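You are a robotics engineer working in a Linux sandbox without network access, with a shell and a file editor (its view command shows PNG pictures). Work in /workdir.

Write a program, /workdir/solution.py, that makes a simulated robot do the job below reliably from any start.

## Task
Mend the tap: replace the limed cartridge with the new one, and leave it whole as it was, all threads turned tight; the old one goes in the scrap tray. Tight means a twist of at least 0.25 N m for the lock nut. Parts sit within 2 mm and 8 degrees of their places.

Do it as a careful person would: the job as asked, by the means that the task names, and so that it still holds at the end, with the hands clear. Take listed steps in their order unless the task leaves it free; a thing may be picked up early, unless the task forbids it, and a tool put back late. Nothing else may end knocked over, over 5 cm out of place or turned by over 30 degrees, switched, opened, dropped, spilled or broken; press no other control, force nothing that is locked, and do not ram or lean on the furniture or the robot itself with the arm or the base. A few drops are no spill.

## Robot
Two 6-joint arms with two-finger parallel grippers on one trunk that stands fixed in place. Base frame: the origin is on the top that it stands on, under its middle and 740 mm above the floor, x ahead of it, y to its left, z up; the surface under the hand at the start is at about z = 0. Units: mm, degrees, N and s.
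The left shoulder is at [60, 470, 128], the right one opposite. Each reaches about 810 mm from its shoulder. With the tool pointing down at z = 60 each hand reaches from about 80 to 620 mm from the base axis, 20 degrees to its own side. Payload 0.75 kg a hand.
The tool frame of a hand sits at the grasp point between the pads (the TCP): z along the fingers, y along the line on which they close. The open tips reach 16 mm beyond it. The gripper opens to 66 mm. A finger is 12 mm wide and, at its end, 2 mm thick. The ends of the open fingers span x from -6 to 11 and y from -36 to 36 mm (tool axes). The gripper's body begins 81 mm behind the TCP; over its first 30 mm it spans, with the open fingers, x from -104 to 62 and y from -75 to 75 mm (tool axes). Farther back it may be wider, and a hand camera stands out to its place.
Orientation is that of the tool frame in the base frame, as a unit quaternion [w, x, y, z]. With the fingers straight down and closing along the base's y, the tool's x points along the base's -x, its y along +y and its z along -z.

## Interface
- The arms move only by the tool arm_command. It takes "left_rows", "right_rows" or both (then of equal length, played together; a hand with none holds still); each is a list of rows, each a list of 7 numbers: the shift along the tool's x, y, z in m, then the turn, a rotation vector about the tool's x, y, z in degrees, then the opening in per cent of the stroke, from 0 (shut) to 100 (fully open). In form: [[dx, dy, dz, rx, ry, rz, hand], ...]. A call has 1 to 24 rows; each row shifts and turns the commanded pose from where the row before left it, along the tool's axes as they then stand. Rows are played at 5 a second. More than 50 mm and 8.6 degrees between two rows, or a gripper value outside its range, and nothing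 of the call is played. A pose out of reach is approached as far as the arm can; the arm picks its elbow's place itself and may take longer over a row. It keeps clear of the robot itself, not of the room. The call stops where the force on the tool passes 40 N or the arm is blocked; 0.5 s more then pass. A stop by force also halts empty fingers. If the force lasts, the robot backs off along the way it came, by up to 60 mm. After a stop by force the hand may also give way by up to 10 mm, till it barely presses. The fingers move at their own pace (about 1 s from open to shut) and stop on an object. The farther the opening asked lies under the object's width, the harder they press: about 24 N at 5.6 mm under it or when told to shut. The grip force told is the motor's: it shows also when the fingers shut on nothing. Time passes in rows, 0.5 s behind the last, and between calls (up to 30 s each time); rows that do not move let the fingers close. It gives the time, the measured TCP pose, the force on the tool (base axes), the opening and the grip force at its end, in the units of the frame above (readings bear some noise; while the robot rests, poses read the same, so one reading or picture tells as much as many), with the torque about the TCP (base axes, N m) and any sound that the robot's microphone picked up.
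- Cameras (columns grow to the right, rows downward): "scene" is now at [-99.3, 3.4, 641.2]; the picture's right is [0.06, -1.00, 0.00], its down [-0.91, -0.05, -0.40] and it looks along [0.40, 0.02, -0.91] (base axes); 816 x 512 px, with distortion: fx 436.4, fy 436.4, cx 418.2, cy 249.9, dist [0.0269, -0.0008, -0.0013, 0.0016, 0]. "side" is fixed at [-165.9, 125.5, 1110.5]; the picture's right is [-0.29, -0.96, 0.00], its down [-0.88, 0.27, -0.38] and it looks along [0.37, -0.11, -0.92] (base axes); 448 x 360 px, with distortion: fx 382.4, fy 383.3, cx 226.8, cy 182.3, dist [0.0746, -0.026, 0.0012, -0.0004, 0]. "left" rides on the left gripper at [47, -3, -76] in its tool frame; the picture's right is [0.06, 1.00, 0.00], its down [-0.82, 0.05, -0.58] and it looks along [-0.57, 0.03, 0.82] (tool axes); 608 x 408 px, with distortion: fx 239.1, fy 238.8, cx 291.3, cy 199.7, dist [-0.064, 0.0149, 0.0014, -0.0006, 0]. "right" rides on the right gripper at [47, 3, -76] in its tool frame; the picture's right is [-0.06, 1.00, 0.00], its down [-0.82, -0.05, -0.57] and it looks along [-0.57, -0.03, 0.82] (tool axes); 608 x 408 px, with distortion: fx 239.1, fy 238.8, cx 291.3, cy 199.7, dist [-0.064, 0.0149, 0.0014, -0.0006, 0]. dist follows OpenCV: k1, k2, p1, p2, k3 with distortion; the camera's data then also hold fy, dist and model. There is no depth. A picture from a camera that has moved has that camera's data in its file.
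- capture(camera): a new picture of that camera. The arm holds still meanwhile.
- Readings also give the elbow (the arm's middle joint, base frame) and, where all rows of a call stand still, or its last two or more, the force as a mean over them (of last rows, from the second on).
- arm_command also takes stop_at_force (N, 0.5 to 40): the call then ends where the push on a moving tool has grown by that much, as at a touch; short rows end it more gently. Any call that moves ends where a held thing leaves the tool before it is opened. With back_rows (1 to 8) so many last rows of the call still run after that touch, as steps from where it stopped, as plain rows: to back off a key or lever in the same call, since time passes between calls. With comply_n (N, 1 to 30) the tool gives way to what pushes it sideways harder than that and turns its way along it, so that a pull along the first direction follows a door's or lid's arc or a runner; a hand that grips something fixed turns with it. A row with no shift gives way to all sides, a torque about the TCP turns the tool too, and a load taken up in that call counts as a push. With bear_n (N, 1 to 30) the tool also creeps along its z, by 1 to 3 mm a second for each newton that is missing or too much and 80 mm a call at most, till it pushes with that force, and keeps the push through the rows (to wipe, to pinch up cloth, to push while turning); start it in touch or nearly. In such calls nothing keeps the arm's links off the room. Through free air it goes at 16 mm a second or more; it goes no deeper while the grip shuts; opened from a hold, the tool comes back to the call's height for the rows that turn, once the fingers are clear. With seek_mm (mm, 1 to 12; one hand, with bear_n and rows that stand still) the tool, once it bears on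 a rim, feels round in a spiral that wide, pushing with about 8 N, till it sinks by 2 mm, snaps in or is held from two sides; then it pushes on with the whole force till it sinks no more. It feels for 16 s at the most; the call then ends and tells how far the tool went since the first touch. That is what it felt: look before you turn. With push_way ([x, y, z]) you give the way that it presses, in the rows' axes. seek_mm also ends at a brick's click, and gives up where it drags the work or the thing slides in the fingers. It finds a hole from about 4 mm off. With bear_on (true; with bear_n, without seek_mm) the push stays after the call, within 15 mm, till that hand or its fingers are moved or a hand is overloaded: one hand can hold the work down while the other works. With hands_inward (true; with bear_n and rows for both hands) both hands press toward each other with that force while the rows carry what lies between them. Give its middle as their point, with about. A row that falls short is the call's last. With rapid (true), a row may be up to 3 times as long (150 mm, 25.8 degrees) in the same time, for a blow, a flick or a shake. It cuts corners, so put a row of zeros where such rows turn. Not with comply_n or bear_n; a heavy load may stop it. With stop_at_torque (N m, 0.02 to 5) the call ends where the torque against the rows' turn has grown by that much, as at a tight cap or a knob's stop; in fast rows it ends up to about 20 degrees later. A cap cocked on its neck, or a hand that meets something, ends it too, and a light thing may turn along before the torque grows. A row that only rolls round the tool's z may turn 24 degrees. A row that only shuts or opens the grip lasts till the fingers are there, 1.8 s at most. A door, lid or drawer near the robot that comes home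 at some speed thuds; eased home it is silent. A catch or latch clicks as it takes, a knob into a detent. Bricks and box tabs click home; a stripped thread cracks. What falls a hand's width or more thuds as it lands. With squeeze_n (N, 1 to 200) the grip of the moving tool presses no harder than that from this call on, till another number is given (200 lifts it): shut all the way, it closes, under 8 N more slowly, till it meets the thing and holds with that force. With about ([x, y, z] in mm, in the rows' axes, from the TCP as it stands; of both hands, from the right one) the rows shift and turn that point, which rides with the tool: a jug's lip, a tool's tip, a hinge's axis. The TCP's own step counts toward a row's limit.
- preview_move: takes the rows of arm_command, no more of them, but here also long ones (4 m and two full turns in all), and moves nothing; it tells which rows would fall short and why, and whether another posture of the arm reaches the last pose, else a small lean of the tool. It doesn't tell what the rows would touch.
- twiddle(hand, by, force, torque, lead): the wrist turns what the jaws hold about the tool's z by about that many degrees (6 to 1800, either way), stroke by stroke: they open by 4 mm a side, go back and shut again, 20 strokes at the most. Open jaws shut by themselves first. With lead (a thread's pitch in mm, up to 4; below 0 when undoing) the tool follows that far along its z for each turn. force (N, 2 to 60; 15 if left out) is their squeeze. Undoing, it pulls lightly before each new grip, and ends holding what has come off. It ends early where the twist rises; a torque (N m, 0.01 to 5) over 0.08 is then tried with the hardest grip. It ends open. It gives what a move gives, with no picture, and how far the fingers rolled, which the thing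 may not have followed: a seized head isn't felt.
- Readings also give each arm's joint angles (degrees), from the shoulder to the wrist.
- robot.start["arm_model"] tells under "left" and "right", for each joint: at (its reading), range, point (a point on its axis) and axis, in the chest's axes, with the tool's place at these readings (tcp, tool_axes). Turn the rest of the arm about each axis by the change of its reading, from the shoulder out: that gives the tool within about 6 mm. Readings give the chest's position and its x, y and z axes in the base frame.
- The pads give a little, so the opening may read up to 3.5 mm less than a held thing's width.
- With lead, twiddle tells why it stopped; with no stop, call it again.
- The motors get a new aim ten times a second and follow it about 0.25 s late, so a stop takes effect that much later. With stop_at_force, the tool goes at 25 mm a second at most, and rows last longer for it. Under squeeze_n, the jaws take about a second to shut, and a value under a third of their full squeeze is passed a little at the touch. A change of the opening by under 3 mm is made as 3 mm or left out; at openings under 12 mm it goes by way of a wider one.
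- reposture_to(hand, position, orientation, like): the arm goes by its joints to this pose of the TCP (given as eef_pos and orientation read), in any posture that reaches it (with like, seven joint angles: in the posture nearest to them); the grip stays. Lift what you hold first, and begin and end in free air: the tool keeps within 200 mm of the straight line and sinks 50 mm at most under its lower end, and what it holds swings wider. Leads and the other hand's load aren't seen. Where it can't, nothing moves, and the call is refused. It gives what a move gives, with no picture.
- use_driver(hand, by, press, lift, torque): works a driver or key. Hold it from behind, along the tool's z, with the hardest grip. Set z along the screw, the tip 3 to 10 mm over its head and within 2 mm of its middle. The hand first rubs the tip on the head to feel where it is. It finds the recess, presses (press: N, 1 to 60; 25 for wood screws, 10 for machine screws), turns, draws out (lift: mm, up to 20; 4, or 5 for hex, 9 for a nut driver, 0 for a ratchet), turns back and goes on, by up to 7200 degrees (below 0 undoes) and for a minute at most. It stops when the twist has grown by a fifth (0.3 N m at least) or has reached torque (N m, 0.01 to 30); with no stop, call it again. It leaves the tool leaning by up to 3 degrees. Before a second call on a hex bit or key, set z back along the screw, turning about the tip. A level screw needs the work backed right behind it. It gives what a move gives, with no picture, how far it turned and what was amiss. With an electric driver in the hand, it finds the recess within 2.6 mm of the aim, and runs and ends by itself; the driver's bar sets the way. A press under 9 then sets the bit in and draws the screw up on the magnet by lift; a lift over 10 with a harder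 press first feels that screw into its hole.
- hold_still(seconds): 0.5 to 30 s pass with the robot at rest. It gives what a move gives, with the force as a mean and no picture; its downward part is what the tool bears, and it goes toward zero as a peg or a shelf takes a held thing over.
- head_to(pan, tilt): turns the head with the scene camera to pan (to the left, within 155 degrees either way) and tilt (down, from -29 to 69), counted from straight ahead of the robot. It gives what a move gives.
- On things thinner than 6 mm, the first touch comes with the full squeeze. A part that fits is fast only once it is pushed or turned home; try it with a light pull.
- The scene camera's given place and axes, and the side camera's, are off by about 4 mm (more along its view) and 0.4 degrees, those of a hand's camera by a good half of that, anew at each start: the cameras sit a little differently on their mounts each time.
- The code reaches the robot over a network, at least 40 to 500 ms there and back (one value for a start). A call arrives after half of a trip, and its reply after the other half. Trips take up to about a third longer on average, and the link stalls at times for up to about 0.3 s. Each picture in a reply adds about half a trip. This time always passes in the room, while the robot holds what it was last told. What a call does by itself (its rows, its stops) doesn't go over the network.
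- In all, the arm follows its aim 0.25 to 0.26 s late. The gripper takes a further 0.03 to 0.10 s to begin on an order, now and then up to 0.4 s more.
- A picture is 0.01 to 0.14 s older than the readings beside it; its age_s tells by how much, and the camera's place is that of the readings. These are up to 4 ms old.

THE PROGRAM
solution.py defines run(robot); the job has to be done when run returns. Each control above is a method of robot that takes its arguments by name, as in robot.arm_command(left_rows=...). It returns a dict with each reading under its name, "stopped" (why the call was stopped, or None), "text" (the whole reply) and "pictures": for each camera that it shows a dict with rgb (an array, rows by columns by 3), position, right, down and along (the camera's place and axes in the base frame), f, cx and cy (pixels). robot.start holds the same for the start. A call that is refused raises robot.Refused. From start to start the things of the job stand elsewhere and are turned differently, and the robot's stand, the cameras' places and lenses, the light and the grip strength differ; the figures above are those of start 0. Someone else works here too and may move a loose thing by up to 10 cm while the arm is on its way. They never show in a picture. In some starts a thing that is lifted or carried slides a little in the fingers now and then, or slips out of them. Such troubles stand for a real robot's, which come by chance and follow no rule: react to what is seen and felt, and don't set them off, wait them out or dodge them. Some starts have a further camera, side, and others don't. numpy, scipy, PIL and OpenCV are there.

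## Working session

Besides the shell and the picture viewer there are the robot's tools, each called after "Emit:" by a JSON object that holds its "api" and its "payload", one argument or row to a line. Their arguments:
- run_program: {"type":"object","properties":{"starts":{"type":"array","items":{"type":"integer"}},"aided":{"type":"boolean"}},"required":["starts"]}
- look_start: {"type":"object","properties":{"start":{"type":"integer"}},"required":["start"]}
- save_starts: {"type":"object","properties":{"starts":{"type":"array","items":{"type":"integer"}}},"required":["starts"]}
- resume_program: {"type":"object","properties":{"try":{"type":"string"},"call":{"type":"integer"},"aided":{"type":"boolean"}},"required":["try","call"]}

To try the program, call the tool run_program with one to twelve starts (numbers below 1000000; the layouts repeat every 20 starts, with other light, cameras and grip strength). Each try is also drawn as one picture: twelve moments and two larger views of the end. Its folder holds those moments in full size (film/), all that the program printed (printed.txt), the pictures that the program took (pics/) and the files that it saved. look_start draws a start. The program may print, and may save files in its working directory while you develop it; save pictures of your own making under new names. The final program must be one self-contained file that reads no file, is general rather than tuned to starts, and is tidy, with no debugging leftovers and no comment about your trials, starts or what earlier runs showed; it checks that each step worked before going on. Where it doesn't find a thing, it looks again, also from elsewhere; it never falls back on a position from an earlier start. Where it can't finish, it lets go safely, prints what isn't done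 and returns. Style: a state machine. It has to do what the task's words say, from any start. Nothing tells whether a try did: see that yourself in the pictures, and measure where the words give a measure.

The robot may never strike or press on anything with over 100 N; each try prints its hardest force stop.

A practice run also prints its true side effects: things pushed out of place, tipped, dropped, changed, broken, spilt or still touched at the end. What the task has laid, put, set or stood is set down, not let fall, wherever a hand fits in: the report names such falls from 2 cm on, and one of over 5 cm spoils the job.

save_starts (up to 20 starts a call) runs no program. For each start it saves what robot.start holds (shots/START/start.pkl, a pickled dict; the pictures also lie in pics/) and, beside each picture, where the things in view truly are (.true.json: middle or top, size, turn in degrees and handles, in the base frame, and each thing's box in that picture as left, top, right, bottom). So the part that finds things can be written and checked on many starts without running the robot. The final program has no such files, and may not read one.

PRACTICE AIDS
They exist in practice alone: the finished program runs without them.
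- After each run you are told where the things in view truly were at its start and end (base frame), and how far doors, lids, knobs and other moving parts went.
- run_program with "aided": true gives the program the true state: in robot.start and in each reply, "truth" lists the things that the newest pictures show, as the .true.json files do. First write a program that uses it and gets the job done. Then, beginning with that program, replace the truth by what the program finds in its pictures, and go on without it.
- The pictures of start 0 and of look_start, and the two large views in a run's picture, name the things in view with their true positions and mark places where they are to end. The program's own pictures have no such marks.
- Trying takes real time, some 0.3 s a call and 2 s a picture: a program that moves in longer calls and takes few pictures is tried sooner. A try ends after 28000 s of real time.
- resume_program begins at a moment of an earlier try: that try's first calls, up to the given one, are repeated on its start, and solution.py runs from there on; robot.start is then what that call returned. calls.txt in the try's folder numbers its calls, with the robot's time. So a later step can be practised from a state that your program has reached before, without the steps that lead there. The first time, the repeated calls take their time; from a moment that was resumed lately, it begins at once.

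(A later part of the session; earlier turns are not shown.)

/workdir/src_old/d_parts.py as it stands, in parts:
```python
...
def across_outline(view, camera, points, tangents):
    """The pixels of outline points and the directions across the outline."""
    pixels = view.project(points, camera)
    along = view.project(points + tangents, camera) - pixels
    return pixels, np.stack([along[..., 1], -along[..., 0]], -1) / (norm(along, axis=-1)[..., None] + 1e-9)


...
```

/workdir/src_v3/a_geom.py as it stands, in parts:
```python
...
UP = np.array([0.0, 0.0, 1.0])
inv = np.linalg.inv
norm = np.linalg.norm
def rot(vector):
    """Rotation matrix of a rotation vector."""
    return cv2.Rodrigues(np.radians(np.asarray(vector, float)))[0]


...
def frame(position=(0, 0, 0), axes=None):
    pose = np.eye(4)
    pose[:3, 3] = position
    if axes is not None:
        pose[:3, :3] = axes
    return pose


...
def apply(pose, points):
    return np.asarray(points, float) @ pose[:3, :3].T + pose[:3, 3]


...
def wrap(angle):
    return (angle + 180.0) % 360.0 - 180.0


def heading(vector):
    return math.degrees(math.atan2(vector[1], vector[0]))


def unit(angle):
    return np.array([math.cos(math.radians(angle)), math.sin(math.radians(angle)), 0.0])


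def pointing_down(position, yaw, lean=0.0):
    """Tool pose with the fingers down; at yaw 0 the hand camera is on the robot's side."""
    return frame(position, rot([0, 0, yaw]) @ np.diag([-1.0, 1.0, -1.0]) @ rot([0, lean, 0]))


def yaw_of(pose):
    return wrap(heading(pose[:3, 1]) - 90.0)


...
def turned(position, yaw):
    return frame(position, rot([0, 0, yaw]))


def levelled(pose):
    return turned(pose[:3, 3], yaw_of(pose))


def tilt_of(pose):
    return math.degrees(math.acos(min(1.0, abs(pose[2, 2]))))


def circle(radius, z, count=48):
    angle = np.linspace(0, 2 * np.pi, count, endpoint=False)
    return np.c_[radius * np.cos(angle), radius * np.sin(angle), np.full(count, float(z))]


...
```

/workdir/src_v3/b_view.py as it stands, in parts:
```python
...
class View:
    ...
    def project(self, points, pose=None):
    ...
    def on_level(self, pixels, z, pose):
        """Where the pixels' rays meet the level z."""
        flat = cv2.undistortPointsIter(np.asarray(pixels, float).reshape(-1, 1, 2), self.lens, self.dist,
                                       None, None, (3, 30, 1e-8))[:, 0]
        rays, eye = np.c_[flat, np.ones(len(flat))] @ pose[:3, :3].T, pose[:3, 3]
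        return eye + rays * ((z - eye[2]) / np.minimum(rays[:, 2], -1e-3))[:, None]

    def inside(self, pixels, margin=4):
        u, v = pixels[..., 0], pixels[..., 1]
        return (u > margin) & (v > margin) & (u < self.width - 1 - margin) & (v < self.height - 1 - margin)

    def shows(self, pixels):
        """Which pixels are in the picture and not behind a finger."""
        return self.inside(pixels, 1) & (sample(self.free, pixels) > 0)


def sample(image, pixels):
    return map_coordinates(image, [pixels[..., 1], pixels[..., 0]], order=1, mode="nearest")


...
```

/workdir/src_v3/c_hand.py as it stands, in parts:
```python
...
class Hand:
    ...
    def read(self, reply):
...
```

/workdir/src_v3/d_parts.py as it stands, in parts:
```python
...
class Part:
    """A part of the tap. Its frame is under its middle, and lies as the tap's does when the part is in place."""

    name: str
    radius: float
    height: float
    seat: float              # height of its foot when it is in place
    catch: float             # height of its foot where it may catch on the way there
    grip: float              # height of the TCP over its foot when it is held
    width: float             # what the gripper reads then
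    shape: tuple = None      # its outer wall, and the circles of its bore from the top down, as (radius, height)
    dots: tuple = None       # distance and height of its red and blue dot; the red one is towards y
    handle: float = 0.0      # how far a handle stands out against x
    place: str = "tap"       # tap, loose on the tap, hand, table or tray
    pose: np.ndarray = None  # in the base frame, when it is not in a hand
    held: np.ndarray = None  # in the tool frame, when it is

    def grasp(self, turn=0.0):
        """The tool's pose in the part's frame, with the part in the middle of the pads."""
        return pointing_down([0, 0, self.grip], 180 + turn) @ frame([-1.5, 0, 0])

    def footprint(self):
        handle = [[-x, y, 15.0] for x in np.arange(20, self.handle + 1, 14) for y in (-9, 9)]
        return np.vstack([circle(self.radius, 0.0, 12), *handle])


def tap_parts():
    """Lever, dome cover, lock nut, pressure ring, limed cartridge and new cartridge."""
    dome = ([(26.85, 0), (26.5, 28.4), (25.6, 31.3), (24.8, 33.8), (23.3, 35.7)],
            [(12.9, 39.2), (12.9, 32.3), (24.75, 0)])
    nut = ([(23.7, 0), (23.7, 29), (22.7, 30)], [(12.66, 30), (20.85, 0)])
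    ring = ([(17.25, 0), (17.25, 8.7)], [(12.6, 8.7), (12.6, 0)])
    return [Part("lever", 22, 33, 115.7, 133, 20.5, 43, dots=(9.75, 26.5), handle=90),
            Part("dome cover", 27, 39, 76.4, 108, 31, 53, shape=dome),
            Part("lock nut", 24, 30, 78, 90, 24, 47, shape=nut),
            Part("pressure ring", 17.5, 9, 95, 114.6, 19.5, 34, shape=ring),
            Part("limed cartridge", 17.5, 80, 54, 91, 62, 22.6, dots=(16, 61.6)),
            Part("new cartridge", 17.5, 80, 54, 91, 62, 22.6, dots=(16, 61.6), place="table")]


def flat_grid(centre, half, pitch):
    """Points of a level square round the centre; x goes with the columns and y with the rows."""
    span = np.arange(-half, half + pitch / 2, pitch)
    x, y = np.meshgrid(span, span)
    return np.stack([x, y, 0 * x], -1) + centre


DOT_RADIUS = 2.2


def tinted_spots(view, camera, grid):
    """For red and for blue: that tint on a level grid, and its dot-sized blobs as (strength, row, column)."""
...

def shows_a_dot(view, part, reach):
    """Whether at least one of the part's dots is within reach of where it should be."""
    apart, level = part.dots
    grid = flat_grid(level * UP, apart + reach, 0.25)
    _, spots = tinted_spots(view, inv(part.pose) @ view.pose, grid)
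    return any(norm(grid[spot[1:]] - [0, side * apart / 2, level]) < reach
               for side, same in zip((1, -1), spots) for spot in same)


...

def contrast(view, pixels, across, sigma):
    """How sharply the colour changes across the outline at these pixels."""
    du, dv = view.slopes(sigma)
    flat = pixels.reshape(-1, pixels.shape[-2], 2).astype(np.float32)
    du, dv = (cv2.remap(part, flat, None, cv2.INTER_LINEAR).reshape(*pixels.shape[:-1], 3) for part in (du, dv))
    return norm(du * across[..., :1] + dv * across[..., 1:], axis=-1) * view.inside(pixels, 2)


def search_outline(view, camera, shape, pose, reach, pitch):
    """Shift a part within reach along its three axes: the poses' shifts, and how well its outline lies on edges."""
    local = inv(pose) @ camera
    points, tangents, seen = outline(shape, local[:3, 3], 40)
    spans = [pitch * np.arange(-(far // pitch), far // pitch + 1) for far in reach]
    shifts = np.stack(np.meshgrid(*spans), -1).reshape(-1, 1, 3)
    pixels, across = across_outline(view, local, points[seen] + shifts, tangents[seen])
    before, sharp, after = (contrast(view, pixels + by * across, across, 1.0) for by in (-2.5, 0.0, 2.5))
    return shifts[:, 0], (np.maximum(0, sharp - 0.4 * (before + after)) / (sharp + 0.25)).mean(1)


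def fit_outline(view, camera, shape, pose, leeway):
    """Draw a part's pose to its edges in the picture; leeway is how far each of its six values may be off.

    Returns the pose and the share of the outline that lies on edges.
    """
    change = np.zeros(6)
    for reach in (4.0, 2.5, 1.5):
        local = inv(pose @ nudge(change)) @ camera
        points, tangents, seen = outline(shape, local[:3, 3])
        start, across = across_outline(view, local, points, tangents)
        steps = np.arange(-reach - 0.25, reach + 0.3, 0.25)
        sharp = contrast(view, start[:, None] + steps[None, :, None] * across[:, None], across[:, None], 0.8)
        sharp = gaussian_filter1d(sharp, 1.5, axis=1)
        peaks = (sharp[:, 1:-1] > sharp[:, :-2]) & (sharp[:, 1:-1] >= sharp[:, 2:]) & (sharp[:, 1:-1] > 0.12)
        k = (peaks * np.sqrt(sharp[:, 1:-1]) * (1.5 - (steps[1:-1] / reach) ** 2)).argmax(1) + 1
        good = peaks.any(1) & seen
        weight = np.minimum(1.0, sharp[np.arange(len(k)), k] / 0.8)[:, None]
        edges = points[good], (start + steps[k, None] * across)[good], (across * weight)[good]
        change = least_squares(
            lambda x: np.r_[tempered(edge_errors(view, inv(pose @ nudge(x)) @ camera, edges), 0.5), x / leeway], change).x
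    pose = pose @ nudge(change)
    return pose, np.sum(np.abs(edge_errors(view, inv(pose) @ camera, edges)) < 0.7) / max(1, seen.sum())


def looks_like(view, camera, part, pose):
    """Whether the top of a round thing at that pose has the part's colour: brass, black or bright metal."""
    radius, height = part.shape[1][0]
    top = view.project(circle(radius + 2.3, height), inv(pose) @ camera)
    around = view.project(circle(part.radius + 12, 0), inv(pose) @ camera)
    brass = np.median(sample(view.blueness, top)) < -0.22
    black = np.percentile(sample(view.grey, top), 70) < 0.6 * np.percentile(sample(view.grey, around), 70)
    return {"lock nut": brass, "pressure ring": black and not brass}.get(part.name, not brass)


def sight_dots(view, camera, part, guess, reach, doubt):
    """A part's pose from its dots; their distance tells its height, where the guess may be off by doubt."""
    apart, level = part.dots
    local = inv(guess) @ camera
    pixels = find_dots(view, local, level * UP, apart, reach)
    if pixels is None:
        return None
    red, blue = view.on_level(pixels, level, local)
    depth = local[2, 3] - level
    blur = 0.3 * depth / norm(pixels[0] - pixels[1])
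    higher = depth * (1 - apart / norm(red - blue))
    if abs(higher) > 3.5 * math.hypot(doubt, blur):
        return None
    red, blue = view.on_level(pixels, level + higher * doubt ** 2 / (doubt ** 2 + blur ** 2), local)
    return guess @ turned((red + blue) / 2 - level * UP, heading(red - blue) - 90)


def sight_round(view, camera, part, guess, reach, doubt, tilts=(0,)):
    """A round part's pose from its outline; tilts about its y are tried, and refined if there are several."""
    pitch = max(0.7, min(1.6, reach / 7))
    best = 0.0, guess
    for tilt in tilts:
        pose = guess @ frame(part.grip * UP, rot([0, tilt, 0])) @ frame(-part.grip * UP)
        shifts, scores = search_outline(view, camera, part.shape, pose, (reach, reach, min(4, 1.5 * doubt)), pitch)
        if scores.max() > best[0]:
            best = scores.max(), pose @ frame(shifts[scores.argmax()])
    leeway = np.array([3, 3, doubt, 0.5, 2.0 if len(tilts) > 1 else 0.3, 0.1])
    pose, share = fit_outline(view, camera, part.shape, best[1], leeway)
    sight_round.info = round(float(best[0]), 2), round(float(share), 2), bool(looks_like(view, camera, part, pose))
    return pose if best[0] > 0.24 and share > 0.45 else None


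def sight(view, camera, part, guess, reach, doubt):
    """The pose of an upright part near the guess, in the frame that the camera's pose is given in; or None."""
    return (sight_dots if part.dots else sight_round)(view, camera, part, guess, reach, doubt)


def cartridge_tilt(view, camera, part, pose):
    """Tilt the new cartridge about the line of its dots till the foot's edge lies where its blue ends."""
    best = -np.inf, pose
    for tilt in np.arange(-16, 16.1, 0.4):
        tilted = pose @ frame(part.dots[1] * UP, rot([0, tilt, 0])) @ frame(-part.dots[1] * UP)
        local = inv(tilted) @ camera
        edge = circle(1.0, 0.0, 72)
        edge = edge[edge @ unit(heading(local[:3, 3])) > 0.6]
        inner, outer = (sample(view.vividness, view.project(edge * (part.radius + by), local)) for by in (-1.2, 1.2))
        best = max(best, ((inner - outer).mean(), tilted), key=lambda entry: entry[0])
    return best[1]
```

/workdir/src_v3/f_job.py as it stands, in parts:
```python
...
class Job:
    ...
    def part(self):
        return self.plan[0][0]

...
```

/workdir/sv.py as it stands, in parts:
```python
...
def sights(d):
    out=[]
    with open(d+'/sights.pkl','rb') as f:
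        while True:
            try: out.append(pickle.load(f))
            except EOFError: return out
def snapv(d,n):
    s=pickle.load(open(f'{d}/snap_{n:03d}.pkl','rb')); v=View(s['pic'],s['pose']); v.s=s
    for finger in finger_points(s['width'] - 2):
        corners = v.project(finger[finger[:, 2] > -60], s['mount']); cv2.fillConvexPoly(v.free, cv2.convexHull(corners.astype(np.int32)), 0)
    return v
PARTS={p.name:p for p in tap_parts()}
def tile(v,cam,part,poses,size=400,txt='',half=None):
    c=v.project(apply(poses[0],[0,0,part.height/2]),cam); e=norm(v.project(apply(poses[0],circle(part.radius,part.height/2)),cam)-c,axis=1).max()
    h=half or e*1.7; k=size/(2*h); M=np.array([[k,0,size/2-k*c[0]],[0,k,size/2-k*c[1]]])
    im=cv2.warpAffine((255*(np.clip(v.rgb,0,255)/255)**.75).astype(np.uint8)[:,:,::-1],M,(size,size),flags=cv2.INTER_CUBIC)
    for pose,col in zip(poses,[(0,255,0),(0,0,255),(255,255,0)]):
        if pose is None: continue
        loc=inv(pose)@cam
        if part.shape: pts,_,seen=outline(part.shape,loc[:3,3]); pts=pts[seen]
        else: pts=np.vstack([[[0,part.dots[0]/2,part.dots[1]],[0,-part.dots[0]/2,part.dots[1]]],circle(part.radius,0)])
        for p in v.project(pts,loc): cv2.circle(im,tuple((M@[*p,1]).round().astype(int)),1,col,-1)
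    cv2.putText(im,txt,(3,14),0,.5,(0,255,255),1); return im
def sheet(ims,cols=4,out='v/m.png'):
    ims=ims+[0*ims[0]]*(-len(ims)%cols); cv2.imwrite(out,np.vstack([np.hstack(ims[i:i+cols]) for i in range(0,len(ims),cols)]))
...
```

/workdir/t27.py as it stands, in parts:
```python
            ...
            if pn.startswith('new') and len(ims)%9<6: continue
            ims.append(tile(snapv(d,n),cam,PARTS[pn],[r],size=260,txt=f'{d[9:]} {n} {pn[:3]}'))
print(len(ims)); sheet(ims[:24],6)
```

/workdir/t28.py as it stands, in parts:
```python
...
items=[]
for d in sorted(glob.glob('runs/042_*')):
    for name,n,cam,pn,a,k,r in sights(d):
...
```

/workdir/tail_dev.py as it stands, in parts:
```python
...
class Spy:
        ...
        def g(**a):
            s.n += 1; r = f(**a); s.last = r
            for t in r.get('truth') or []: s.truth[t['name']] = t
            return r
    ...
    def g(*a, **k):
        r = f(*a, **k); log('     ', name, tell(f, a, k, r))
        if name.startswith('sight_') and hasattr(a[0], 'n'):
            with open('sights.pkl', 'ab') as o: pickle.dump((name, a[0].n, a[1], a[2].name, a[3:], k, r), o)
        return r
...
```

```bash
cd /workdir && python3 - <<'E'
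import re
p='src/d_parts.py'; s=open(p).read()
def rep(a,b,cnt=1):
    global s
    assert s.count(a)>=1,a
    s=s.replace(a,b) if cnt==0 else s.replace(a,b,cnt)
rep("""    shape: tuple = None      # its outer wall, and the circles of its bore from the top down, as (radius, height)
""","""    shape: tuple = None      # its outer wall, and the circles of its bore from the top down, as (radius, height)
    cap: tuple = None        # the wall of a narrower cap on top, which has a square stem between the dots
""")
rep("""    def grasp(self, turn=0.0):
        \"\"\"The tool's pose in the part's frame, with the part in the middle of the pads.\"\"\"
        return pointing_down([0, 0, self.grip], 180 + turn) @ frame([-1.5, 0, 0])
""","""    def grasp(self, turn=0.0, lean=0.0):
        \"\"\"The tool's pose in the part's frame, with the part in the middle of the pads.\"\"\"
        pads = pointing_down([0, 0, self.grip - 10], 180 + turn, lean)
        return pads @ frame([-1.5, 0, -10])
""")
rep("""    return [Part("lever\"""","""    cartridge = dict(shape=([(17.5, 4.5), (17.5, 40.5), (16.5, 41.5)], []), cap=[(12.05, 41.5), (12.05, 61.55)],
                     dots=(16, 61.55))
    return [Part("lever\"""")
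rep("""Part("limed cartridge", 17.5, 80, 54, 91, 62, 22.6, dots=(16, 61.6)),""","""Part("limed cartridge", 17.5, 80, 54, 87, 65, 22.6, **cartridge),""")
rep("""Part("new cartridge", 17.5, 80, 54, 91, 62, 22.6, dots=(16, 61.6), place="table")]""","""Part("new cartridge", 17.5, 80, 54, 87, 64, 22.6, **cartridge, place="table")]""")
a=s.index('def shows_a_dot'); b=s.index('def contrast')
s=s[:a]+'''def turned_outline(wall, bore, eye, count):
    """Points on the outline of a turned shape, their tangents, and which of them the eye sees."""
    radial = circle(1.0, 0.0, count)
    r, z = np.array(wall, float).T
    k = ((r - (radial @ eye)[:, None]) / (eye[2] - z)).argmax(1)
    points, seen = [radial * r[k, None] + UP * z[k, None]], [np.ones(count, bool)]
    for i, (radius, height) in enumerate(bore):
        points.append(circle(radius, height, count))
        seen.append(np.ones(count, bool))
        for opening, level in bore[:i]:
            passing = points[-1] + (eye - points[-1]) * (level - height) / (eye[2] - height)
            seen[-1] &= norm(passing[:, :2], axis=1) < opening - 0.5
    return np.vstack(points), np.tile(np.cross(radial, UP), (len(points), 1)), np.concatenate(seen)


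def behind(points, eye, half, low, high, order=2):
    """Which points a post on the axis hides from the eye; it is round, or square with an infinite order."""
    share = np.maximum(np.linspace(low, high, 6)[:, None] - points[:, 2], 0) / (eye[2] - points[:, 2])
    return (norm((points + (eye - points) * share[..., None])[..., :2], order, axis=-1) < half).any(0)


def outline(part, eye, count=60, with_dots=True):
    """Points on a part's outline (its frame), their tangents, and which of them the eye sees."""
    points, tangents, seen = turned_outline(*part.shape, eye, count)
    if part.cap is None:
        return points, tangents, seen
    (radius, low), (_, high) = part.cap
    pieces = [(points, tangents, ~behind(points, eye, radius + 0.7, low, high)),
              turned_outline(part.cap, [], eye, count)]
    for side in (1, -1) if with_dots else ():
        dot, along, whole = turned_outline([(DOT_RADIUS, high)], [], eye, 12)
        pieces.append((dot + [0, side * part.dots[0] / 2, 0], along, whole))
    points, tangents, seen = map(np.concatenate, zip(*pieces))
    return points, tangents, seen & ~behind(points, eye, STEM_HALF + 0.7, high, part.height, np.inf)


'''+s[b:]
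rep("DOT_RADIUS = 2.2\n","DOT_RADIUS = 2.15\nSTEM_HALF = 4.2\n")
a=s.index('def search_outline'); b=s.index('def fit_outline')
s=s[:a]+'''def box_of_shifts(reach, pitch):
    """All shifts within reach along the three axes."""
    spans = [pitch * np.arange(-(far // pitch), far // pitch + 1) for far in reach]
    return np.stack(np.meshgrid(*spans), -1).reshape(-1, 3)


def outline_scores(view, camera, part, pose, shifts):
    """How well a part's outline lies on edges, for each shift from that pose."""
    local = inv(pose) @ camera
    points, tangents, seen = outline(part, local[:3, 3], 40, with_dots=False)
    pixels, across = across_outline(view, local, points[seen] + shifts[:, None], tangents[seen])
    before, sharp, after = (contrast(view, pixels + by * across, across, 1.0) for by in (-2.5, 0.0, 2.5))
    return (np.maximum(0, sharp - 0.4 * (before + after)) / (sharp + 0.25)).mean(1)


'''+s[b:]
rep("def fit_outline(view, camera, shape, pose, leeway):","def fit_outline(view, camera, part, pose, leeway):")
rep("points, tangents, seen = outline(shape, local[:3, 3])\n        start, across = across_outline(view, local, points, tangents)\n",
    "points, tangents, seen = outline(part, local[:3, 3])\n        start, across = across_outline(view, local, points, tangents)\n        seen &= view.shows(start)\n")
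a=s.index('def looks_like'); b=s.index('def sight_dots')
s=s[:a]+'''def looks_like(view, camera, part, pose):
    """Whether the top of a round thing at that pose has the part's colour."""
    if part.cap:
        shoulder = view.project(circle(15, part.cap[0][1]), inv(pose) @ camera)
        return (np.percentile(sample(view.vividness, shoulder), 65) > 0.1) == (part.name == "new cartridge")
    radius, height = part.shape[1][0]
    top = view.project(circle(radius + 2.3, height), inv(pose) @ camera)
    around = view.project(circle(part.radius + 12, 0), inv(pose) @ camera)
    brass = np.median(sample(view.blueness, top)) < -0.22
    black = np.percentile(sample(view.grey, top), 70) < 0.6 * np.percentile(sample(view.grey, around), 70)
    return {"lock nut": brass, "pressure ring": black and not brass}.get(part.name, not brass)


'''+s[b:]
a=s.index('def sight_round')
s=s[:a]+'''def sight_round(view, camera, part, guess, reach, doubt, tilts=(0,)):
    """A round part's pose from its outline; tilts about its y are tried, and refined if there are several."""
    shifts = box_of_shifts((reach, reach, min(4, 1.5 * doubt)), max(0.7, min(1.6, reach / 7)))
    best = 0.0, guess
    for tilt in tilts:
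        pose = guess @ frame(part.grip * UP, rot([0, tilt, 0])) @ frame(-part.grip * UP)
        scores = outline_scores(view, camera, part, pose, shifts)
        if scores.max() > best[0]:
            best = scores.max(), pose @ frame(shifts[scores.argmax()])
    leeway = np.array([3, 3, doubt, 0.5, 2.0 if len(tilts) > 1 else 0.3, 0.1])
    pose, share = fit_outline(view, camera, part, best[1], leeway)
    sight_round.info = round(float(best[0]), 2), round(float(share), 2), bool(looks_like(view, camera, part, pose))
    return pose if best[0] > 0.24 and share > 0.45 else None


def sight_cartridge(view, camera, part, guess, reach, doubt, leans):
    """A cartridge's pose, from one dot and the outline round it; the stem may hide the other dot."""
    apart, level = part.dots
    local = inv(guess) @ camera
    grid = flat_grid(level * UP, reach + apart, max(0.25, reach / 200))
    spots = tinted_spots(view, local, grid)[1]
    dots = [(side, grid[spot[1:]]) for side, same in zip((1, -1), spots) for spot in sorted(same)[-3:]]
    around, best = circle(apart / 2, 0.0, 48), (0.0, None)
    for (side, dot), lean in itertools.product(dots, leans):
        pose = guess @ frame(dot, rot(lean)) @ frame(-level * UP)
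        ray = (local[:3, 3] - dot) @ rot(lean)
        nearer = box_of_shifts((0, 0, 1.3 * doubt), 0.035 * ray[2])[:, 2:] * ray / ray[2]
        shifts = (around + nearer[:, None]).reshape(-1, 3)
        scores = outline_scores(view, camera, part, pose, shifts)
        k = scores.argmax()
        if scores[k] > best[0]:
            best = scores[k], pose @ turned(shifts[k], heading(side * around[k % len(around)]) + 90)
    if best[1] is None:
        return None
    pose, share = fit_outline(view, camera, part, best[1], np.array([4, 4, doubt, 3, 3, 8]))
    sight_cartridge.info = round(float(best[0]), 2), round(float(share), 2), bool(looks_like(view, camera, part, pose))
    return pose if best[0] > 0.24 and share > 0.55 and looks_like(view, camera, part, pose) else None


def sight(view, camera, part, guess, reach, doubt):
    """The pose of a standing part near the guess, in the frame that the camera's pose is given in; or None."""
    if part.cap is None:
        pose = (sight_dots if part.dots else sight_round)(view, camera, part, guess, reach, doubt)
        return None if pose is None else levelled(pose)
    leans = [np.zeros(3)] + [lean * unit(way) for lean in (10, 19) for way in range(0, 360, 30)]
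    top = apply(guess, part.grip * UP)
    pose = sight_cartridge(view, camera, part, turned(top - part.grip * UP, 0), reach, doubt, leans)
    if pose is None or tilt_of(pose) > 6:
        return pose
    return turned(apply(pose, part.grip * UP) - part.grip * UP, yaw_of(pose))
'''
open(p,'w').write(s)
s=open('sv.py').read()
s=s.replace("if part.shape: pts,_,seen=outline(part.shape,loc[:3,3])","if part.shape: pts,_,seen=outline(part,loc[:3,3])"); open('sv.py','w').write(s)
E
cat > t29.py <<'E'
"""cartridge sighting on all snaps in which a cartridge stands on the table"""
from sv import *
import sys,time
ims=[]
for d in sorted(glob.glob('runs/042_*')):
    seen=set()
    for name,n,cam,pn,a,k,r in sights(d):
        if 'cartridge' not in pn or n in seen or abs(a[0][2,3]-54)<1 or n<141: continue
        seen.add(n); v=snapv(d,n); part=PARTS[pn]; inhand=norm(cam[:3,3])<100; t0=time.time(); sight_cartridge.info=None
        if inhand: p=sight_cartridge(v,cam,part,a[0],10,6,[[0,t,0] for t in (0,7,-7,14,-14,21,-21)])
        else: p=sight(v,cam,part,a[0],a[1]+(20 if a[1]>14 else 0),a[2])
        t=[x for x in v.s['truth'] or [] if x['name']==pn.replace('new ','')]
        if inhand: txt='' if p is None else f"{p[:3,3].round(1)} {np.degrees(p[:2,2]).round(1)} y{heading(p[:3,0]):.1f}"
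        else: txt='' if p is None or not t else f"{(apply(p,40*UP)-t[0]['centre']).round(1)} tilt {tilt_of(p):.1f}/{t[0]['tilt']} yaw {wrap(yaw_of(p)-90-t[0]['yaw']):.1f}"
        far=norm((a[0][:3,3]-t[0]['centre'])[:2]) if t and not inhand else 0
        if p is not None or far<45 or sight_cartridge.info and sight_cartridge.info[0]>.17: print(d[9:],n,pn[:3],'H' if inhand else 'T',f'{far:.0f}',sight_cartridge.info,txt,f'{time.time()-t0:.1f}s')
        if far<45 and (p is None or tilt_of(p)>6): ims.append(tile(v,cam,part,[p] if p is not None else [a[0],a[0]],size=260,txt=f'{d[9:]} {n}'))
sheet(ims[:24],6)
E
python3 t29.py | sed 's/  */ /g'
```

```text
start0 148 lim H 0 (0.36, 0.57, True) [17.3 0.2 59.6] [-13.5 -0.3] y7.6 0.2s
start0 164 lim T 3 (0.44, 0.79, True) [ 9.2 -12.8 5.7] tilt 0.0/0 yaw 5.7 0.5s
start0 169 lim T 16 (0.51, 0.81, True) [ 5. -10. 5.] tilt 0.0/0 yaw 4.9 0.7s
start0 172 lim T 11 (0.53, 0.86, True) [ 5.6 -9.2 5. ] tilt 0.0/0 yaw 5.6 0.4s
start0 180 lim T 9 (0.37, 0.72, True) [ 8.8 -14.2 3.4] tilt 8.3/0 yaw 36.5 0.5s
start0 185 lim T 16 (0.46, 0.76, True) [ 5.2 -10.1 5.5] tilt 0.0/0 yaw 5.5 0.7s
start0 188 lim T 11 (0.47, 0.85, True) [ 5.4 -9.3 5.9] tilt 0.0/0 yaw 5.2 0.4s
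start0 194 lim H 0 (0.29, 0.58, True) [-33.7 -1.2 60.5] [12.9 -0.3] y22.2 0.2s
start0 220 new T 11 (0.6, 0.81, True) [-2.5 1.3 0.6] tilt 18.2/19 yaw -0.6 0.1s
start0 222 new T 21 (0.58, 0.85, True) [-2.5 1.2 -0.2] tilt 18.0/19 yaw 0.4 0.2s
start0 224 new T 18 (0.62, 0.88, True) [-2.5 1.3 -1. ] tilt 18.6/19 yaw 0.1 0.1s
start0 226 new T 20 (0.57, 0.85, True) [-2.3 1.3 -1.5] tilt 18.4/19 yaw 0.6 0.2s
start0 229 new T 75 (0.26, 0.48, False) 0.1s
start0 231 new T 95 (0.19, 0.38, True) 0.1s
start0 235 new T 123 (0.31, 0.59, False) 0.2s
start0 237 new T 147 (0.44, 0.58, False) 0.2s
start0 239 new T 162 (0.19, 0.64, False) 0.1s
start0 241 new T 164 (0.22, 0.5, False) 0.2s
start0 243 new T 150 (0.22, 0.39, False) 0.2s
start0 245 new T 71 (0.31, 0.48, False) 0.2s
start0 249 new T 11 (0.58, 0.74, True) [-2.7 1.2 -0.1] tilt 18.1/19 yaw -0.8 0.1s
start0 251 new T 21 (0.58, 0.86, True) [-2.9 1.3 0.1] tilt 18.2/19 yaw 0.4 0.2s
start0 253 new T 19 (0.62, 0.86, True) [-2.4 1. -0.8] tilt 18.4/19 yaw 0.1 0.1s
start0 255 new T 19 (0.59, 0.84, True) [-2.1 1.1 -0.7] tilt 18.3/19 yaw 0.8 0.1s
start0 258 new T 75 (0.25, 0.49, False) 0.1s
start0 260 new T 95 (0.22, 0.55, True) 0.2s
start0 264 new T 123 (0.3, 0.54, False) 0.2s
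start0 266 new T 147 (0.43, 0.65, False) 0.1s
start0 270 new T 164 (0.19, 0.46, False) 0.2s
start0 272 new T 150 (0.22, 0.44, False) 0.1s
start0 274 new T 70 (0.33, 0.49, False) 0.2s
start0 278 new T 11 (0.6, 0.8, True) [-2.3 1.1 0.4] tilt 18.1/19 yaw -0.2 0.1s
start0 280 new T 20 (0.61, 0.89, True) [-2.5 1.1 0.6] tilt 18.1/19 yaw -0.1 0.2s
start0 282 new T 20 (0.63, 0.88, True) [-2.5 1.3 -1. ] tilt 18.4/19 yaw -0.1 0.2s
start0 284 new T 20 (0.59, 0.88, True) [-2.4 1.4 -1.2] tilt 18.2/19 yaw 0.1 0.1s
start0 287 new T 75 (0.3, 0.47, True) 0.2s
start0 289 new T 95 (0.19, 0.43, True) 0.2s
start0 291 new T 118 (0.19, 0.49, False) 0.1s
start0 293 new T 123 (0.3, 0.51, False) 0.2s
start0 295 new T 147 (0.42, 0.65, False) 0.1s
start0 299 new T 164 (0.2, 0.43, False) 0.2s
start0 302 new T 139 (0.26, 0.45, False) 0.4s
start0 307 new T 139 (0.27, 0.5, False) 0.2s
start0 309 new T 100 (0.31, 0.58, False) 0.2s
start0 311 new T 208 (0.26, 0.44, False) 0.2s
start0 313 new T 5 (0.6, 0.89, True) [-2.4 1.3 -0.5] tilt 18.2/19 yaw -1.3 0.1s
start0 315 new T 20 (0.6, 0.85, True) [-2.4 1.4 -0.9] tilt 18.2/19 yaw -0.8 0.1s
start0 317 new T 16 (0.62, 0.86, True) [-2.4 1.2 -0.8] tilt 18.0/19 yaw -0.3 0.1s
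start0 320 new T 100 (0.19, 0.44, True) 0.1s
start0 322 new T 240 (0.34, 0.52, False) 0.2s
start0 324 new T 17 (0.62, 0.88, True) [-2.9 1.2 -0. ] tilt 18.7/19 yaw -1.0 0.1s
start0 327 new T 7 (0.53, 0.83, True) [-2.5 1.6 -0.9] tilt 18.5/19 yaw 2.2 0.2s
start0 330 new T 7 (0.54, 0.91, True) [-2.8 1.9 0. ] tilt 18.6/19 yaw 1.5 0.2s
start0 339 new H 0 (0.32, 0.44, True) 0.2s
start0 368 new H 0 (0.4, 0.64, True) [22.9 0.1 60.7] [-21.9 0.1] y19.8 0.2s
start0 369 new H 0 (0.41, 0.7, True) [17.5 0.2 62.3] [-15.4 0. ] y12.6 0.1s
start0 382 new T 5 (0.54, 0.88, True) [-3. 1.6 1.7] tilt 0.0/0 yaw -1.1 0.2s
start0 385 new T 4 (0.58, 0.91, True) [-3.2 1.7 0.8] tilt 0.0/0 yaw -0.6 0.2s
start0 388 new T 4 (0.58, 0.95, True) [-3.8 1.8 0.6] tilt 0.0/0 yaw -0.4 0.2s
start0 396 new H 0 (0.4, 0.94, True) [ 1.2 0. 62.7] [-1.3 0.3] y0.1 0.2s
start12 152 lim H 0 (0.33, 0.72, True) [ 0.8 0.8 64.9] [-1.1 -0.8] y4.1 0.2s
start12 166 lim T 5 (0.48, 0.69, True) [ 0.5 6.4 -3.6] tilt 0.0/0 yaw 9.3 0.6s
start12 169 lim T 6 (0.42, 0.59, True) [-0.3 5.4 -4.6] tilt 18.3/0 yaw 55.3 0.7s
start12 172 lim T 6 (0.4, 0.75, True) [-1.7 6. -3.1] tilt 0.0/0 yaw 7.1 0.7s
start12 179 lim H 0 (0.32, 0.52, True) 0.2s
start12 200 new T 11 (0.58, 1.0, True) [-5.5 0.6 0.3] tilt 0.0/0 yaw 0.9 0.1s
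start12 204 new T 6 (0.63, 0.96, True) [-4.9 -0.1 -0.1] tilt 0.0/0 yaw 0.5 0.2s
start12 207 new T 5 (0.65, 0.98, True) [-4.7 -0. -0.4] tilt 0.0/0 yaw 0.8 0.2s
start12 216 new H 0 (0.42, 0.8, True) [ 1.4 -0.3 64.2] [-1.2 0.4] y4.6 0.2s
start2 151 lim H 0 (0.33, 0.54, True) 0.2s
start2 165 lim T 1 (0.48, 0.69, True) [-0.9 -0.7 0.8] tilt 0.0/0 yaw 0.9 0.4s
start2 170 lim T 1 (0.33, 0.56, True) [-0.2 0.1 6.6] tilt 9.7/0 yaw -13.4 0.6s
start2 173 lim T 1 (0.32, 0.84, True) [-0.3 -0.3 0.7] tilt 0.0/0 yaw 0.4 0.3s
start2 181 lim H 0 (0.38, 0.81, True) [-0.2 0.6 61.5] [-0. -1.] y-0.3 0.2s
start2 203 new T 2 (0.56, 0.99, True) [2.1 1.8 0.5] tilt 0.0/0 yaw 0.6 0.2s
start2 206 new T 3 (0.55, 0.95, True) [2.5 1.4 0.1] tilt 0.0/0 yaw 0.5 0.2s
start2 209 new T 4 (0.58, 0.97, True) [ 2.2 1.4 -0.2] tilt 0.0/0 yaw 0.3 0.2s
start2 217 new H 0 (0.41, 0.91, True) [-0.1 -0. 65.4] [-0.7 0.2] y20.9 0.2s
start2 264 new H 0 (0.42, 0.9, True) [-0.6 0.7 64.7] [ 0. -0.7] y7.8 0.2s
start5 150 lim H 0 (0.4, 0.76, True) [-1. -0.7 65.3] [-0.7 0.8] y1.0 0.2s
start5 166 lim T 3 (0.44, 0.63, True) [-1. 1.5 0.3] tilt 0.0/0 yaw 1.3 0.6s
start5 170 lim T 2 (0.44, 0.74, True) [-1. 2.1 -2.2] tilt 0.0/0 yaw 2.2 0.6s
start5 178 lim T 2 (0.31, 0.64, True) [-0.4 2.3 -2.7] tilt 0.0/0 yaw 1.7 0.7s
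start5 181 lim T 2 (0.44, 0.68, True) [-1.2 1.8 -0.1] tilt 0.0/0 yaw 2.6 0.5s
start5 185 lim T 2 (0.44, 0.71, True) [-1. 1.4 -1.5] tilt 0.0/0 yaw 2.8 0.3s
start5 192 lim H 0 (0.28, 0.7, True) [ 0.7 1.7 68.3] [-0.9 -2. ] y-1.2 0.2s
start5 213 new T 8 (0.57, 1.0, True) [-3.7 1.2 0.5] tilt 0.0/0 yaw -0.1 0.2s
start5 217 new T 4 (0.58, 0.94, True) [-3.7 1.3 -1.4] tilt 0.0/0 yaw 2.0 0.3s
start5 220 new T 5 (0.39, 0.97, True) [-3.6 1.1 -0.4] tilt 0.0/0 yaw 2.6 0.3s
start5 228 new H 0 (0.34, 0.97, True) [-2. 0.3 71.1] [-0.3 -0.3] y44.5 0.2s
start5 229 new H 0 (0.46, 0.99, True) [-2. 0.3 71.3] [-0.3 -0.3] y44.4 0.2s
start5 240 new T 5 (0.56, 0.95, True) [-2.8 1.6 -0.6] tilt 0.0/0 yaw 0.4 0.2s
start5 243 new T 3 (0.59, 0.97, True) [-3. 1.3 -1.3] tilt 0.0/0 yaw 0.1 0.3s
start5 246 new T 3 (0.59, 0.97, True) [-3.1 1.5 -1.5] tilt 0.0/0 yaw 0.3 0.3s
start5 254 new H 0 (0.44, 0.93, True) [ 1.3 -0.4 62.1] [-0.4 0.5] y0.2 0.2s
start7 153 lim H 0 (0.35, 0.58, True) [14.5 0.2 61.6] [-13.8 0.5] y-2.4 0.2s
start7 168 lim T 2 (0.49, 0.69, True) [ 3.8 -4.5 -0.4] tilt 0.0/0 yaw 2.2 0.7s
start7 172 lim T 6 (0.45, 0.81, True) [ 2.5 -3.9 2.2] tilt 0.0/0 yaw 2.2 0.9s
start7 175 lim T 5 (0.44, 0.81, True) [ 3. -3.1 0.8] tilt 0.0/0 yaw 1.6 0.4s
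start7 181 lim H 0 (0.37, 0.74, True) [ 3.6 -1.2 66.7] [-1.4 1.5] y9.5 0.2s
start7 203 new T 7 (0.54, 0.88, True) [-0.2 -1.4 1. ] tilt 0.0/0 yaw 2.3 0.2s
start7 206 new T 1 (0.52, 0.84, True) [-0.5 -1.5 -0.4] tilt 0.0/0 yaw -0.8 0.2s
start7 209 new T 3 (0.52, 0.87, True) [-0.8 -1.5 -0.7] tilt 0.0/0 yaw -0.9 0.2s
start7 217 new H 0 (0.38, 0.91, True) [ 0.6 0.1 65.6] [-0.8 0.2] y21.7 0.2s
start7 258 new H 0 (0.38, 0.93, True) [ 0.5 1. 65.3] [-0.7 -0.7] y20.0 0.2s
start7 300 new H 0 (0.36, 0.85, True) [ 0.1 1.1 65.9] [-0.3 -0.8] y18.6 0.2s
start9 142 lim H 0 (0.36, 0.74, True) [18.7 0.1 59.7] [-20.1 0. ] y19.3 0.2s
start9 158 new T 8 (0.53, 0.85, True) [-2.6 -3.4 0.4] tilt 0.0/0 yaw 0.4 0.2s
start9 162 new T 4 (0.61, 0.9, True) [-2. -3.7 0.2] tilt 0.0/0 yaw 0.1 0.2s
start9 165 new T 4 (0.59, 0.94, True) [-1.8 -3.6 -0.4] tilt 0.0/0 yaw 0.5 0.2s
start9 174 new H 0 (0.45, 0.9, True) [ 0.5 -0. 61.1] [-0.4 0.2] y5.3 0.1s
```

```bash
cd /workdir && python3 - <<'E'
p='src/d_parts.py'; s=open(p).read()
def rep(a,b,cnt=1):
    global s
    assert s.count(a)>=1,a
    s=s.replace(a,b,cnt)
rep("""    return (np.maximum(0, sharp - 0.4 * (before + after)) / (sharp + 0.25)).mean(1)
""","""    shown = view.shows(pixels)
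    ridges = shown * np.maximum(0, sharp - 0.4 * (before + after)) / (sharp + 0.25)
    return ridges.sum(1) / np.maximum(shown.sum(1), 0.75 * seen.sum())
""")
rep("""    return norm(du * across[..., :1] + dv * across[..., 1:], axis=-1) * view.inside(pixels, 2)
""","""    return norm(du * across[..., :1] + dv * across[..., 1:], axis=-1)
""")
rep("""    spots = tinted_spots(view, local, grid)[1]
    dots = [(side, grid[spot[1:]]) for side, same in zip((1, -1), spots) for spot in sorted(same)[-3:]]
    around, best = circle(apart / 2, 0.0, 48), (0.0, None)
    for (side, dot), lean in itertools.product(dots, leans):
        pose = guess @ frame(dot, rot(lean)) @ frame(-level * UP)
        ray = (local[:3, 3] - dot) @ rot(lean)
        nearer = box_of_shifts((0, 0, 1.3 * doubt), 0.035 * ray[2])[:, 2:] * ray / ray[2]
        shifts = (around + nearer[:, None]).reshape(-1, 3)
        scores = outline_scores(view, camera, part, pose, shifts)
        k = scores.argmax()
        if scores[k] > best[0]:
            best = scores[k], pose @ turned(shifts[k], heading(side * around[k % len(around)]) + 90)
""","""    dots = {side: [grid[spot[1:]] for spot in sorted(same)[-3:]]
            for side, same in zip((1, -1), tinted_spots(view, local, grid)[1])}
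    best = 0.0, None
    for side, lean in itertools.product(dots, leans):
        for dot in dots[side]:
            tilted = frame(dot, rot(lean)) @ frame(-level * UP)
            ray = (local[:3, 3] - dot) @ rot(lean)
            nearer = box_of_shifts((0, 0, 1.3 * doubt), 0.035 * ray[2])[:, 2:] * ray / ray[2]
            inwards = np.tile(circle(apart / 2, 0.0, 48), (len(nearer), 1))
            shifts = inwards + np.repeat(nearer, 48, 0)
            opposite = view.on_level(view.project(apply(tilted, shifts + inwards + level * UP), local), level, local)
            paired = np.any([norm(opposite - other, axis=1) < 2 for other in dots[-side]], axis=0)
            scores = outline_scores(view, camera, part, guess @ tilted, shifts) + 0.12 * paired - 0.003 * norm(lean)
            k = scores.argmax()
            if scores[k] > best[0]:
                best = scores[k], guess @ tilted @ turned(shifts[k], heading(side * inwards[k]) + 90)
""")
open(p,'w').write(s)
E
python3 t29.py | sed 's/  */ /g' | awk '$3=="lim" || $4=="H" || $5>44'
```

```text
start0 148 lim H 0 (0.5, 0.87, True) [ 1.1 0.2 64. ] [-1.1 0.1] y-3.4 0.2s
start0 164 lim T 3 (0.6, 0.79, True) [ 9.3 -12.7 5.8] tilt 0.0/0 yaw 5.8 0.6s
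start0 169 lim T 16 (0.63, 0.81, True) [ 5. -10. 5.] tilt 0.0/0 yaw 4.9 0.9s
start0 172 lim T 11 (0.65, 0.86, True) [ 5.6 -9.2 5. ] tilt 0.0/0 yaw 5.6 0.5s
start0 180 lim T 9 (0.52, 0.72, True) [ 9.3 -13.1 3.4] tilt 0.0/0 yaw 5.6 0.6s
start0 185 lim T 16 (0.58, 0.76, True) [ 5.2 -10.1 5.5] tilt 0.0/0 yaw 5.5 0.8s
start0 188 lim T 11 (0.59, 0.85, True) [ 5.4 -9.3 5.9] tilt 0.0/0 yaw 5.2 0.5s
start0 194 lim H 0 (0.34, 0.57, True) [-30.2 -0.4 52.2] [14.2 -2. ] y5.8 0.2s
start0 229 new T 75 (0.21, 0.42, True) 0.2s
start0 235 new T 123 (0.3, 0.45, False) 0.2s
start0 237 new T 147 (0.39, 0.58, False) 0.2s
start0 241 new T 164 (0.18, 0.45, False) 0.2s
start0 243 new T 150 (0.23, 0.46, False) 0.2s
start0 245 new T 71 (0.27, 0.48, False) 0.2s
start0 258 new T 75 (0.22, 0.49, False) 0.1s
start0 260 new T 95 (0.22, 0.52, True) 0.2s
start0 264 new T 123 (0.29, 0.52, False) 0.2s
start0 266 new T 147 (0.37, 0.65, False) 0.1s
start0 270 new T 164 (0.19, 0.57, False) 0.2s
start0 272 new T 150 (0.22, 0.43, False) 0.2s
start0 274 new T 70 (0.3, 0.49, False) 0.2s
start0 287 new T 75 (0.26, 0.6, False) 0.1s
start0 289 new T 95 (0.21, 0.46, True) 0.2s
start0 293 new T 123 (0.26, 0.54, False) 0.3s
start0 295 new T 147 (0.36, 0.65, False) 0.2s
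start0 299 new T 164 (0.19, 0.43, False) 0.3s
start0 302 new T 139 (0.22, 0.42, False) 0.5s
start0 307 new T 139 (0.24, 0.53, False) 0.3s
start0 309 new T 100 (0.27, 0.47, False) 0.3s
start0 311 new T 208 (0.3, 0.36, False) 0.2s
start0 320 new T 100 (0.18, 0.36, False) 0.2s
start0 322 new T 240 (0.31, 0.52, False) 0.2s
start0 339 new H 0 (0.35, 0.56, True) [ 3.5 0. 64.9] [-1.1 1.4] y5.0 0.3s
start0 368 new H 0 (0.45, 0.72, True) [17.8 -0.1 62.3] [-15.8 0.5] y11.8 0.2s
start0 369 new H 0 (0.5, 0.7, True) [17.5 0.2 62.3] [-15.4 0. ] y12.6 0.2s
start0 396 new H 0 (0.55, 0.94, True) [ 1.2 0. 62.7] [-1.3 0.3] y0.1 0.2s
start12 152 lim H 0 (0.4, 0.71, True) [ 0.7 0.8 64.9] [-1.1 -0.9] y2.1 0.2s
start12 166 lim T 5 (0.54, 0.76, True) [-0.1 6.2 -4.7] tilt 0.0/0 yaw 3.4 0.6s
start12 169 lim T 6 (0.49, 0.75, True) [-1.3 6. -3.8] tilt 0.0/0 yaw 4.1 0.9s
start12 172 lim T 6 (0.5, 0.84, True) [-2. 6. -3.3] tilt 0.0/0 yaw 3.8 0.8s
start12 179 lim H 0 (0.38, 0.7, True) [-0.1 1.8 66.3] [-0.3 -2.1] y-0.8 0.2s
start12 216 new H 0 (0.54, 0.87, True) [ 1.6 -0.4 62.8] [-0.9 0.5] y0.9 0.2s
start2 151 lim H 0 (0.44, 0.74, True) [ 1.2 -0.1 63.4] [-2.3 0.1] y0.1 0.2s
start2 165 lim T 1 (0.6, 0.69, True) [-0.9 -0.7 0.8] tilt 0.0/0 yaw 0.9 0.5s
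start2 170 lim T 1 (0.43, 0.76, True) [-0.5 -0.4 0.8] tilt 0.0/0 yaw 0.2 0.7s
start2 173 lim T 1 (0.44, 0.84, True) [-0.3 -0.3 0.7] tilt 0.0/0 yaw 0.4 0.4s
start2 181 lim H 0 (0.43, 0.81, True) [-0.2 0.6 61.5] [-0. -1.] y-0.3 0.2s
start2 217 new H 0 (0.56, 0.91, True) [-0.1 -0. 65.4] [-0.7 0.2] y20.9 0.2s
start2 264 new H 0 (0.57, 0.9, True) [-0.6 0.7 64.7] [ 0. -0.7] y7.8 0.2s
start5 150 lim H 0 (0.54, 0.76, True) [-1. -0.7 65.3] [-0.7 0.8] y1.0 0.2s
start5 166 lim T 3 (0.56, 0.63, True) [-1. 1.5 0.3] tilt 0.0/0 yaw 1.3 0.7s
start5 170 lim T 2 (0.56, 0.74, True) [-1. 2.1 -2.2] tilt 0.0/0 yaw 2.2 0.6s
start5 178 lim T 2 (0.55, 0.63, True) [-0.4 2.2 -1.7] tilt 0.0/0 yaw 3.2 0.6s
start5 181 lim T 2 (0.56, 0.68, True) [-1.2 1.8 -0.1] tilt 0.0/0 yaw 2.6 0.6s
start5 185 lim T 2 (0.56, 0.71, True) [-1. 1.4 -1.5] tilt 0.0/0 yaw 2.8 0.3s
start5 192 lim H 0 (0.35, 0.63, True) [-0. 0.7 68.8] [-0.5 -1.1] y-0.6 0.2s
start5 228 new H 0 (0.38, 0.5, False) 0.2s
start5 229 new H 0 (0.5, 0.99, True) [-2. 0.3 71.3] [-0.3 -0.3] y44.4 0.2s
start5 254 new H 0 (0.57, 0.93, True) [ 1.3 -0.4 62.1] [-0.4 0.5] y0.2 0.2s
start7 153 lim H 0 (0.38, 0.7, True) [ 1.4 0.7 66.1] [-2.4 -0. ] y-1.7 0.2s
start7 168 lim T 2 (0.61, 0.69, True) [ 3.8 -4.5 -0.4] tilt 0.0/0 yaw 2.2 0.6s
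start7 172 lim T 6 (0.57, 0.81, True) [ 2.5 -3.9 2.2] tilt 0.0/0 yaw 2.2 0.9s
start7 175 lim T 5 (0.56, 0.81, True) [ 3. -3.1 0.8] tilt 0.0/0 yaw 1.6 0.5s
start7 181 lim H 0 (0.41, 0.76, True) [ 4.2 -1. 62.6] [-1.1 1.1] y-1.0 0.2s
start7 217 new H 0 (0.56, 0.91, True) [ 0.6 0.1 65.6] [-0.8 0.2] y21.7 0.2s
start7 258 new H 0 (0.54, 0.93, True) [ 0.5 1. 65.3] [-0.7 -0.7] y20.0 0.2s
start7 300 new H 0 (0.52, 0.88, True) [ 0.1 1.1 65.8] [-0.3 -0.7] y18.4 0.2s
start9 142 lim H 0 (0.46, 0.66, True) [ 1.5 -0.4 57.7] [-0.1 0.3] y-9.2 0.1s
start9 174 new H 0 (0.57, 0.9, True) [ 0.5 -0. 61.1] [-0.4 0.2] y5.3 0.2s
```

```bash
cd /workdir && cat > t30.py <<'E'
from sv import *
ims=[]
for st,nn in ((0,194),(5,228),(0,339),(0,368),(7,181),(9,142),(5,192),(5,229)):
    d=f'runs/042_start{st}'
    for name,n,cam,pn,a,k,r in sights(d):
        if n==nn and name=='sight_dots':
            v=snapv(d,n); part=PARTS[pn]; p=sight_cartridge(v,cam,part,a[0],10,6,[[0,t,0] for t in (0,7,-7,14,-14,21,-21)])
            v.rgb=v.rgb*(0.6+0.4*v.free[...,None]); ims.append(tile(v,cam,part,[p] if p is not None else [a[0],a[0]],txt=f'{st} {n} {sight_cartridge.info}'))
            loc=inv(a[0])@cam; g=flat_grid(61.5*UP,26,.25); print(st,n,[[(round(float(s[0]),3),g[s[1:]][:2].round(1)) for s in sorted(x)[-3:]] for x in tinted_spots(v,loc,g)[1]])
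sheet(ims,4)
E
python3 t30.py | sed 's/array//g;s/  */ /g'
```

```text
0 194 [[(0.113, ([-22.8, 10.8])), (0.116, ([ 10. , -22.5])), (0.38, ([-3. , 7.5]))], [(0.134, ([-26. , -10.5])), (0.155, ([-26. , -6.5])), (0.368, ([-2.2, -8.8]))]]
5 228 [[(0.113, ([26., -8.])), (0.123, ([26. , 8.2])), (0.305, ([7. , 5.2]))], [(0.09, ([20.5, 0.8])), (0.124, ([15.2, -9.2])), (0.143, ([15.5, 9.2]))]]
0 339 [[(0.059, ([-18. , 13.8])), (0.073, ([-26., 15.])), (0.362, ([2. , 6.5]))], [(0.106, ([15. , -9.8])), (0.159, ([13.8, 13.2])), (0.226, ([ 0.8, -9.5]))]]
0 368 [[(0.041, ([-22.8, 15.8])), (0.313, ([-2.2, 9. ]))], [(0.148, ([11.2, -9.2])), (0.149, ([10.5, 14.2])), (0.275, ([-4.5, -6.8]))]]
7 181 [[(0.05, ([-26. , 8.5])), (0.073, ([-24.2, 16. ])), (0.416, ([-0.5, 7.8]))], [(0.07, ([-20.5, -1.8])), (0.07, ([-19.2, 7.5])), (0.312, ([ 0., -8.]))]]
9 142 [[(0.379, ([0.2, 7.8]))], [(0.045, ([26. , 12.8])), (0.063, ([ 23.2, -11.5])), (0.3, ([ 0.2, -8.2]))]]
5 192 [[(0.058, ([-18.2, 9.2])), (0.117, ([-26., 11.])), (0.381, ([0. , 8.5]))], [(0.092, ([-13., 9.])), (0.106, ([-11.8, -7. ])), (0.354, ([ 0. , -7.8]))]]
5 229 [[(0.042, ([26. , 7.8])), (0.313, ([8.2, 3.5]))], [(0.091, ([22. , -0.2])), (0.122, ([ 16.8, -11.5])), (0.141, ([17. , 7.8]))]]
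```

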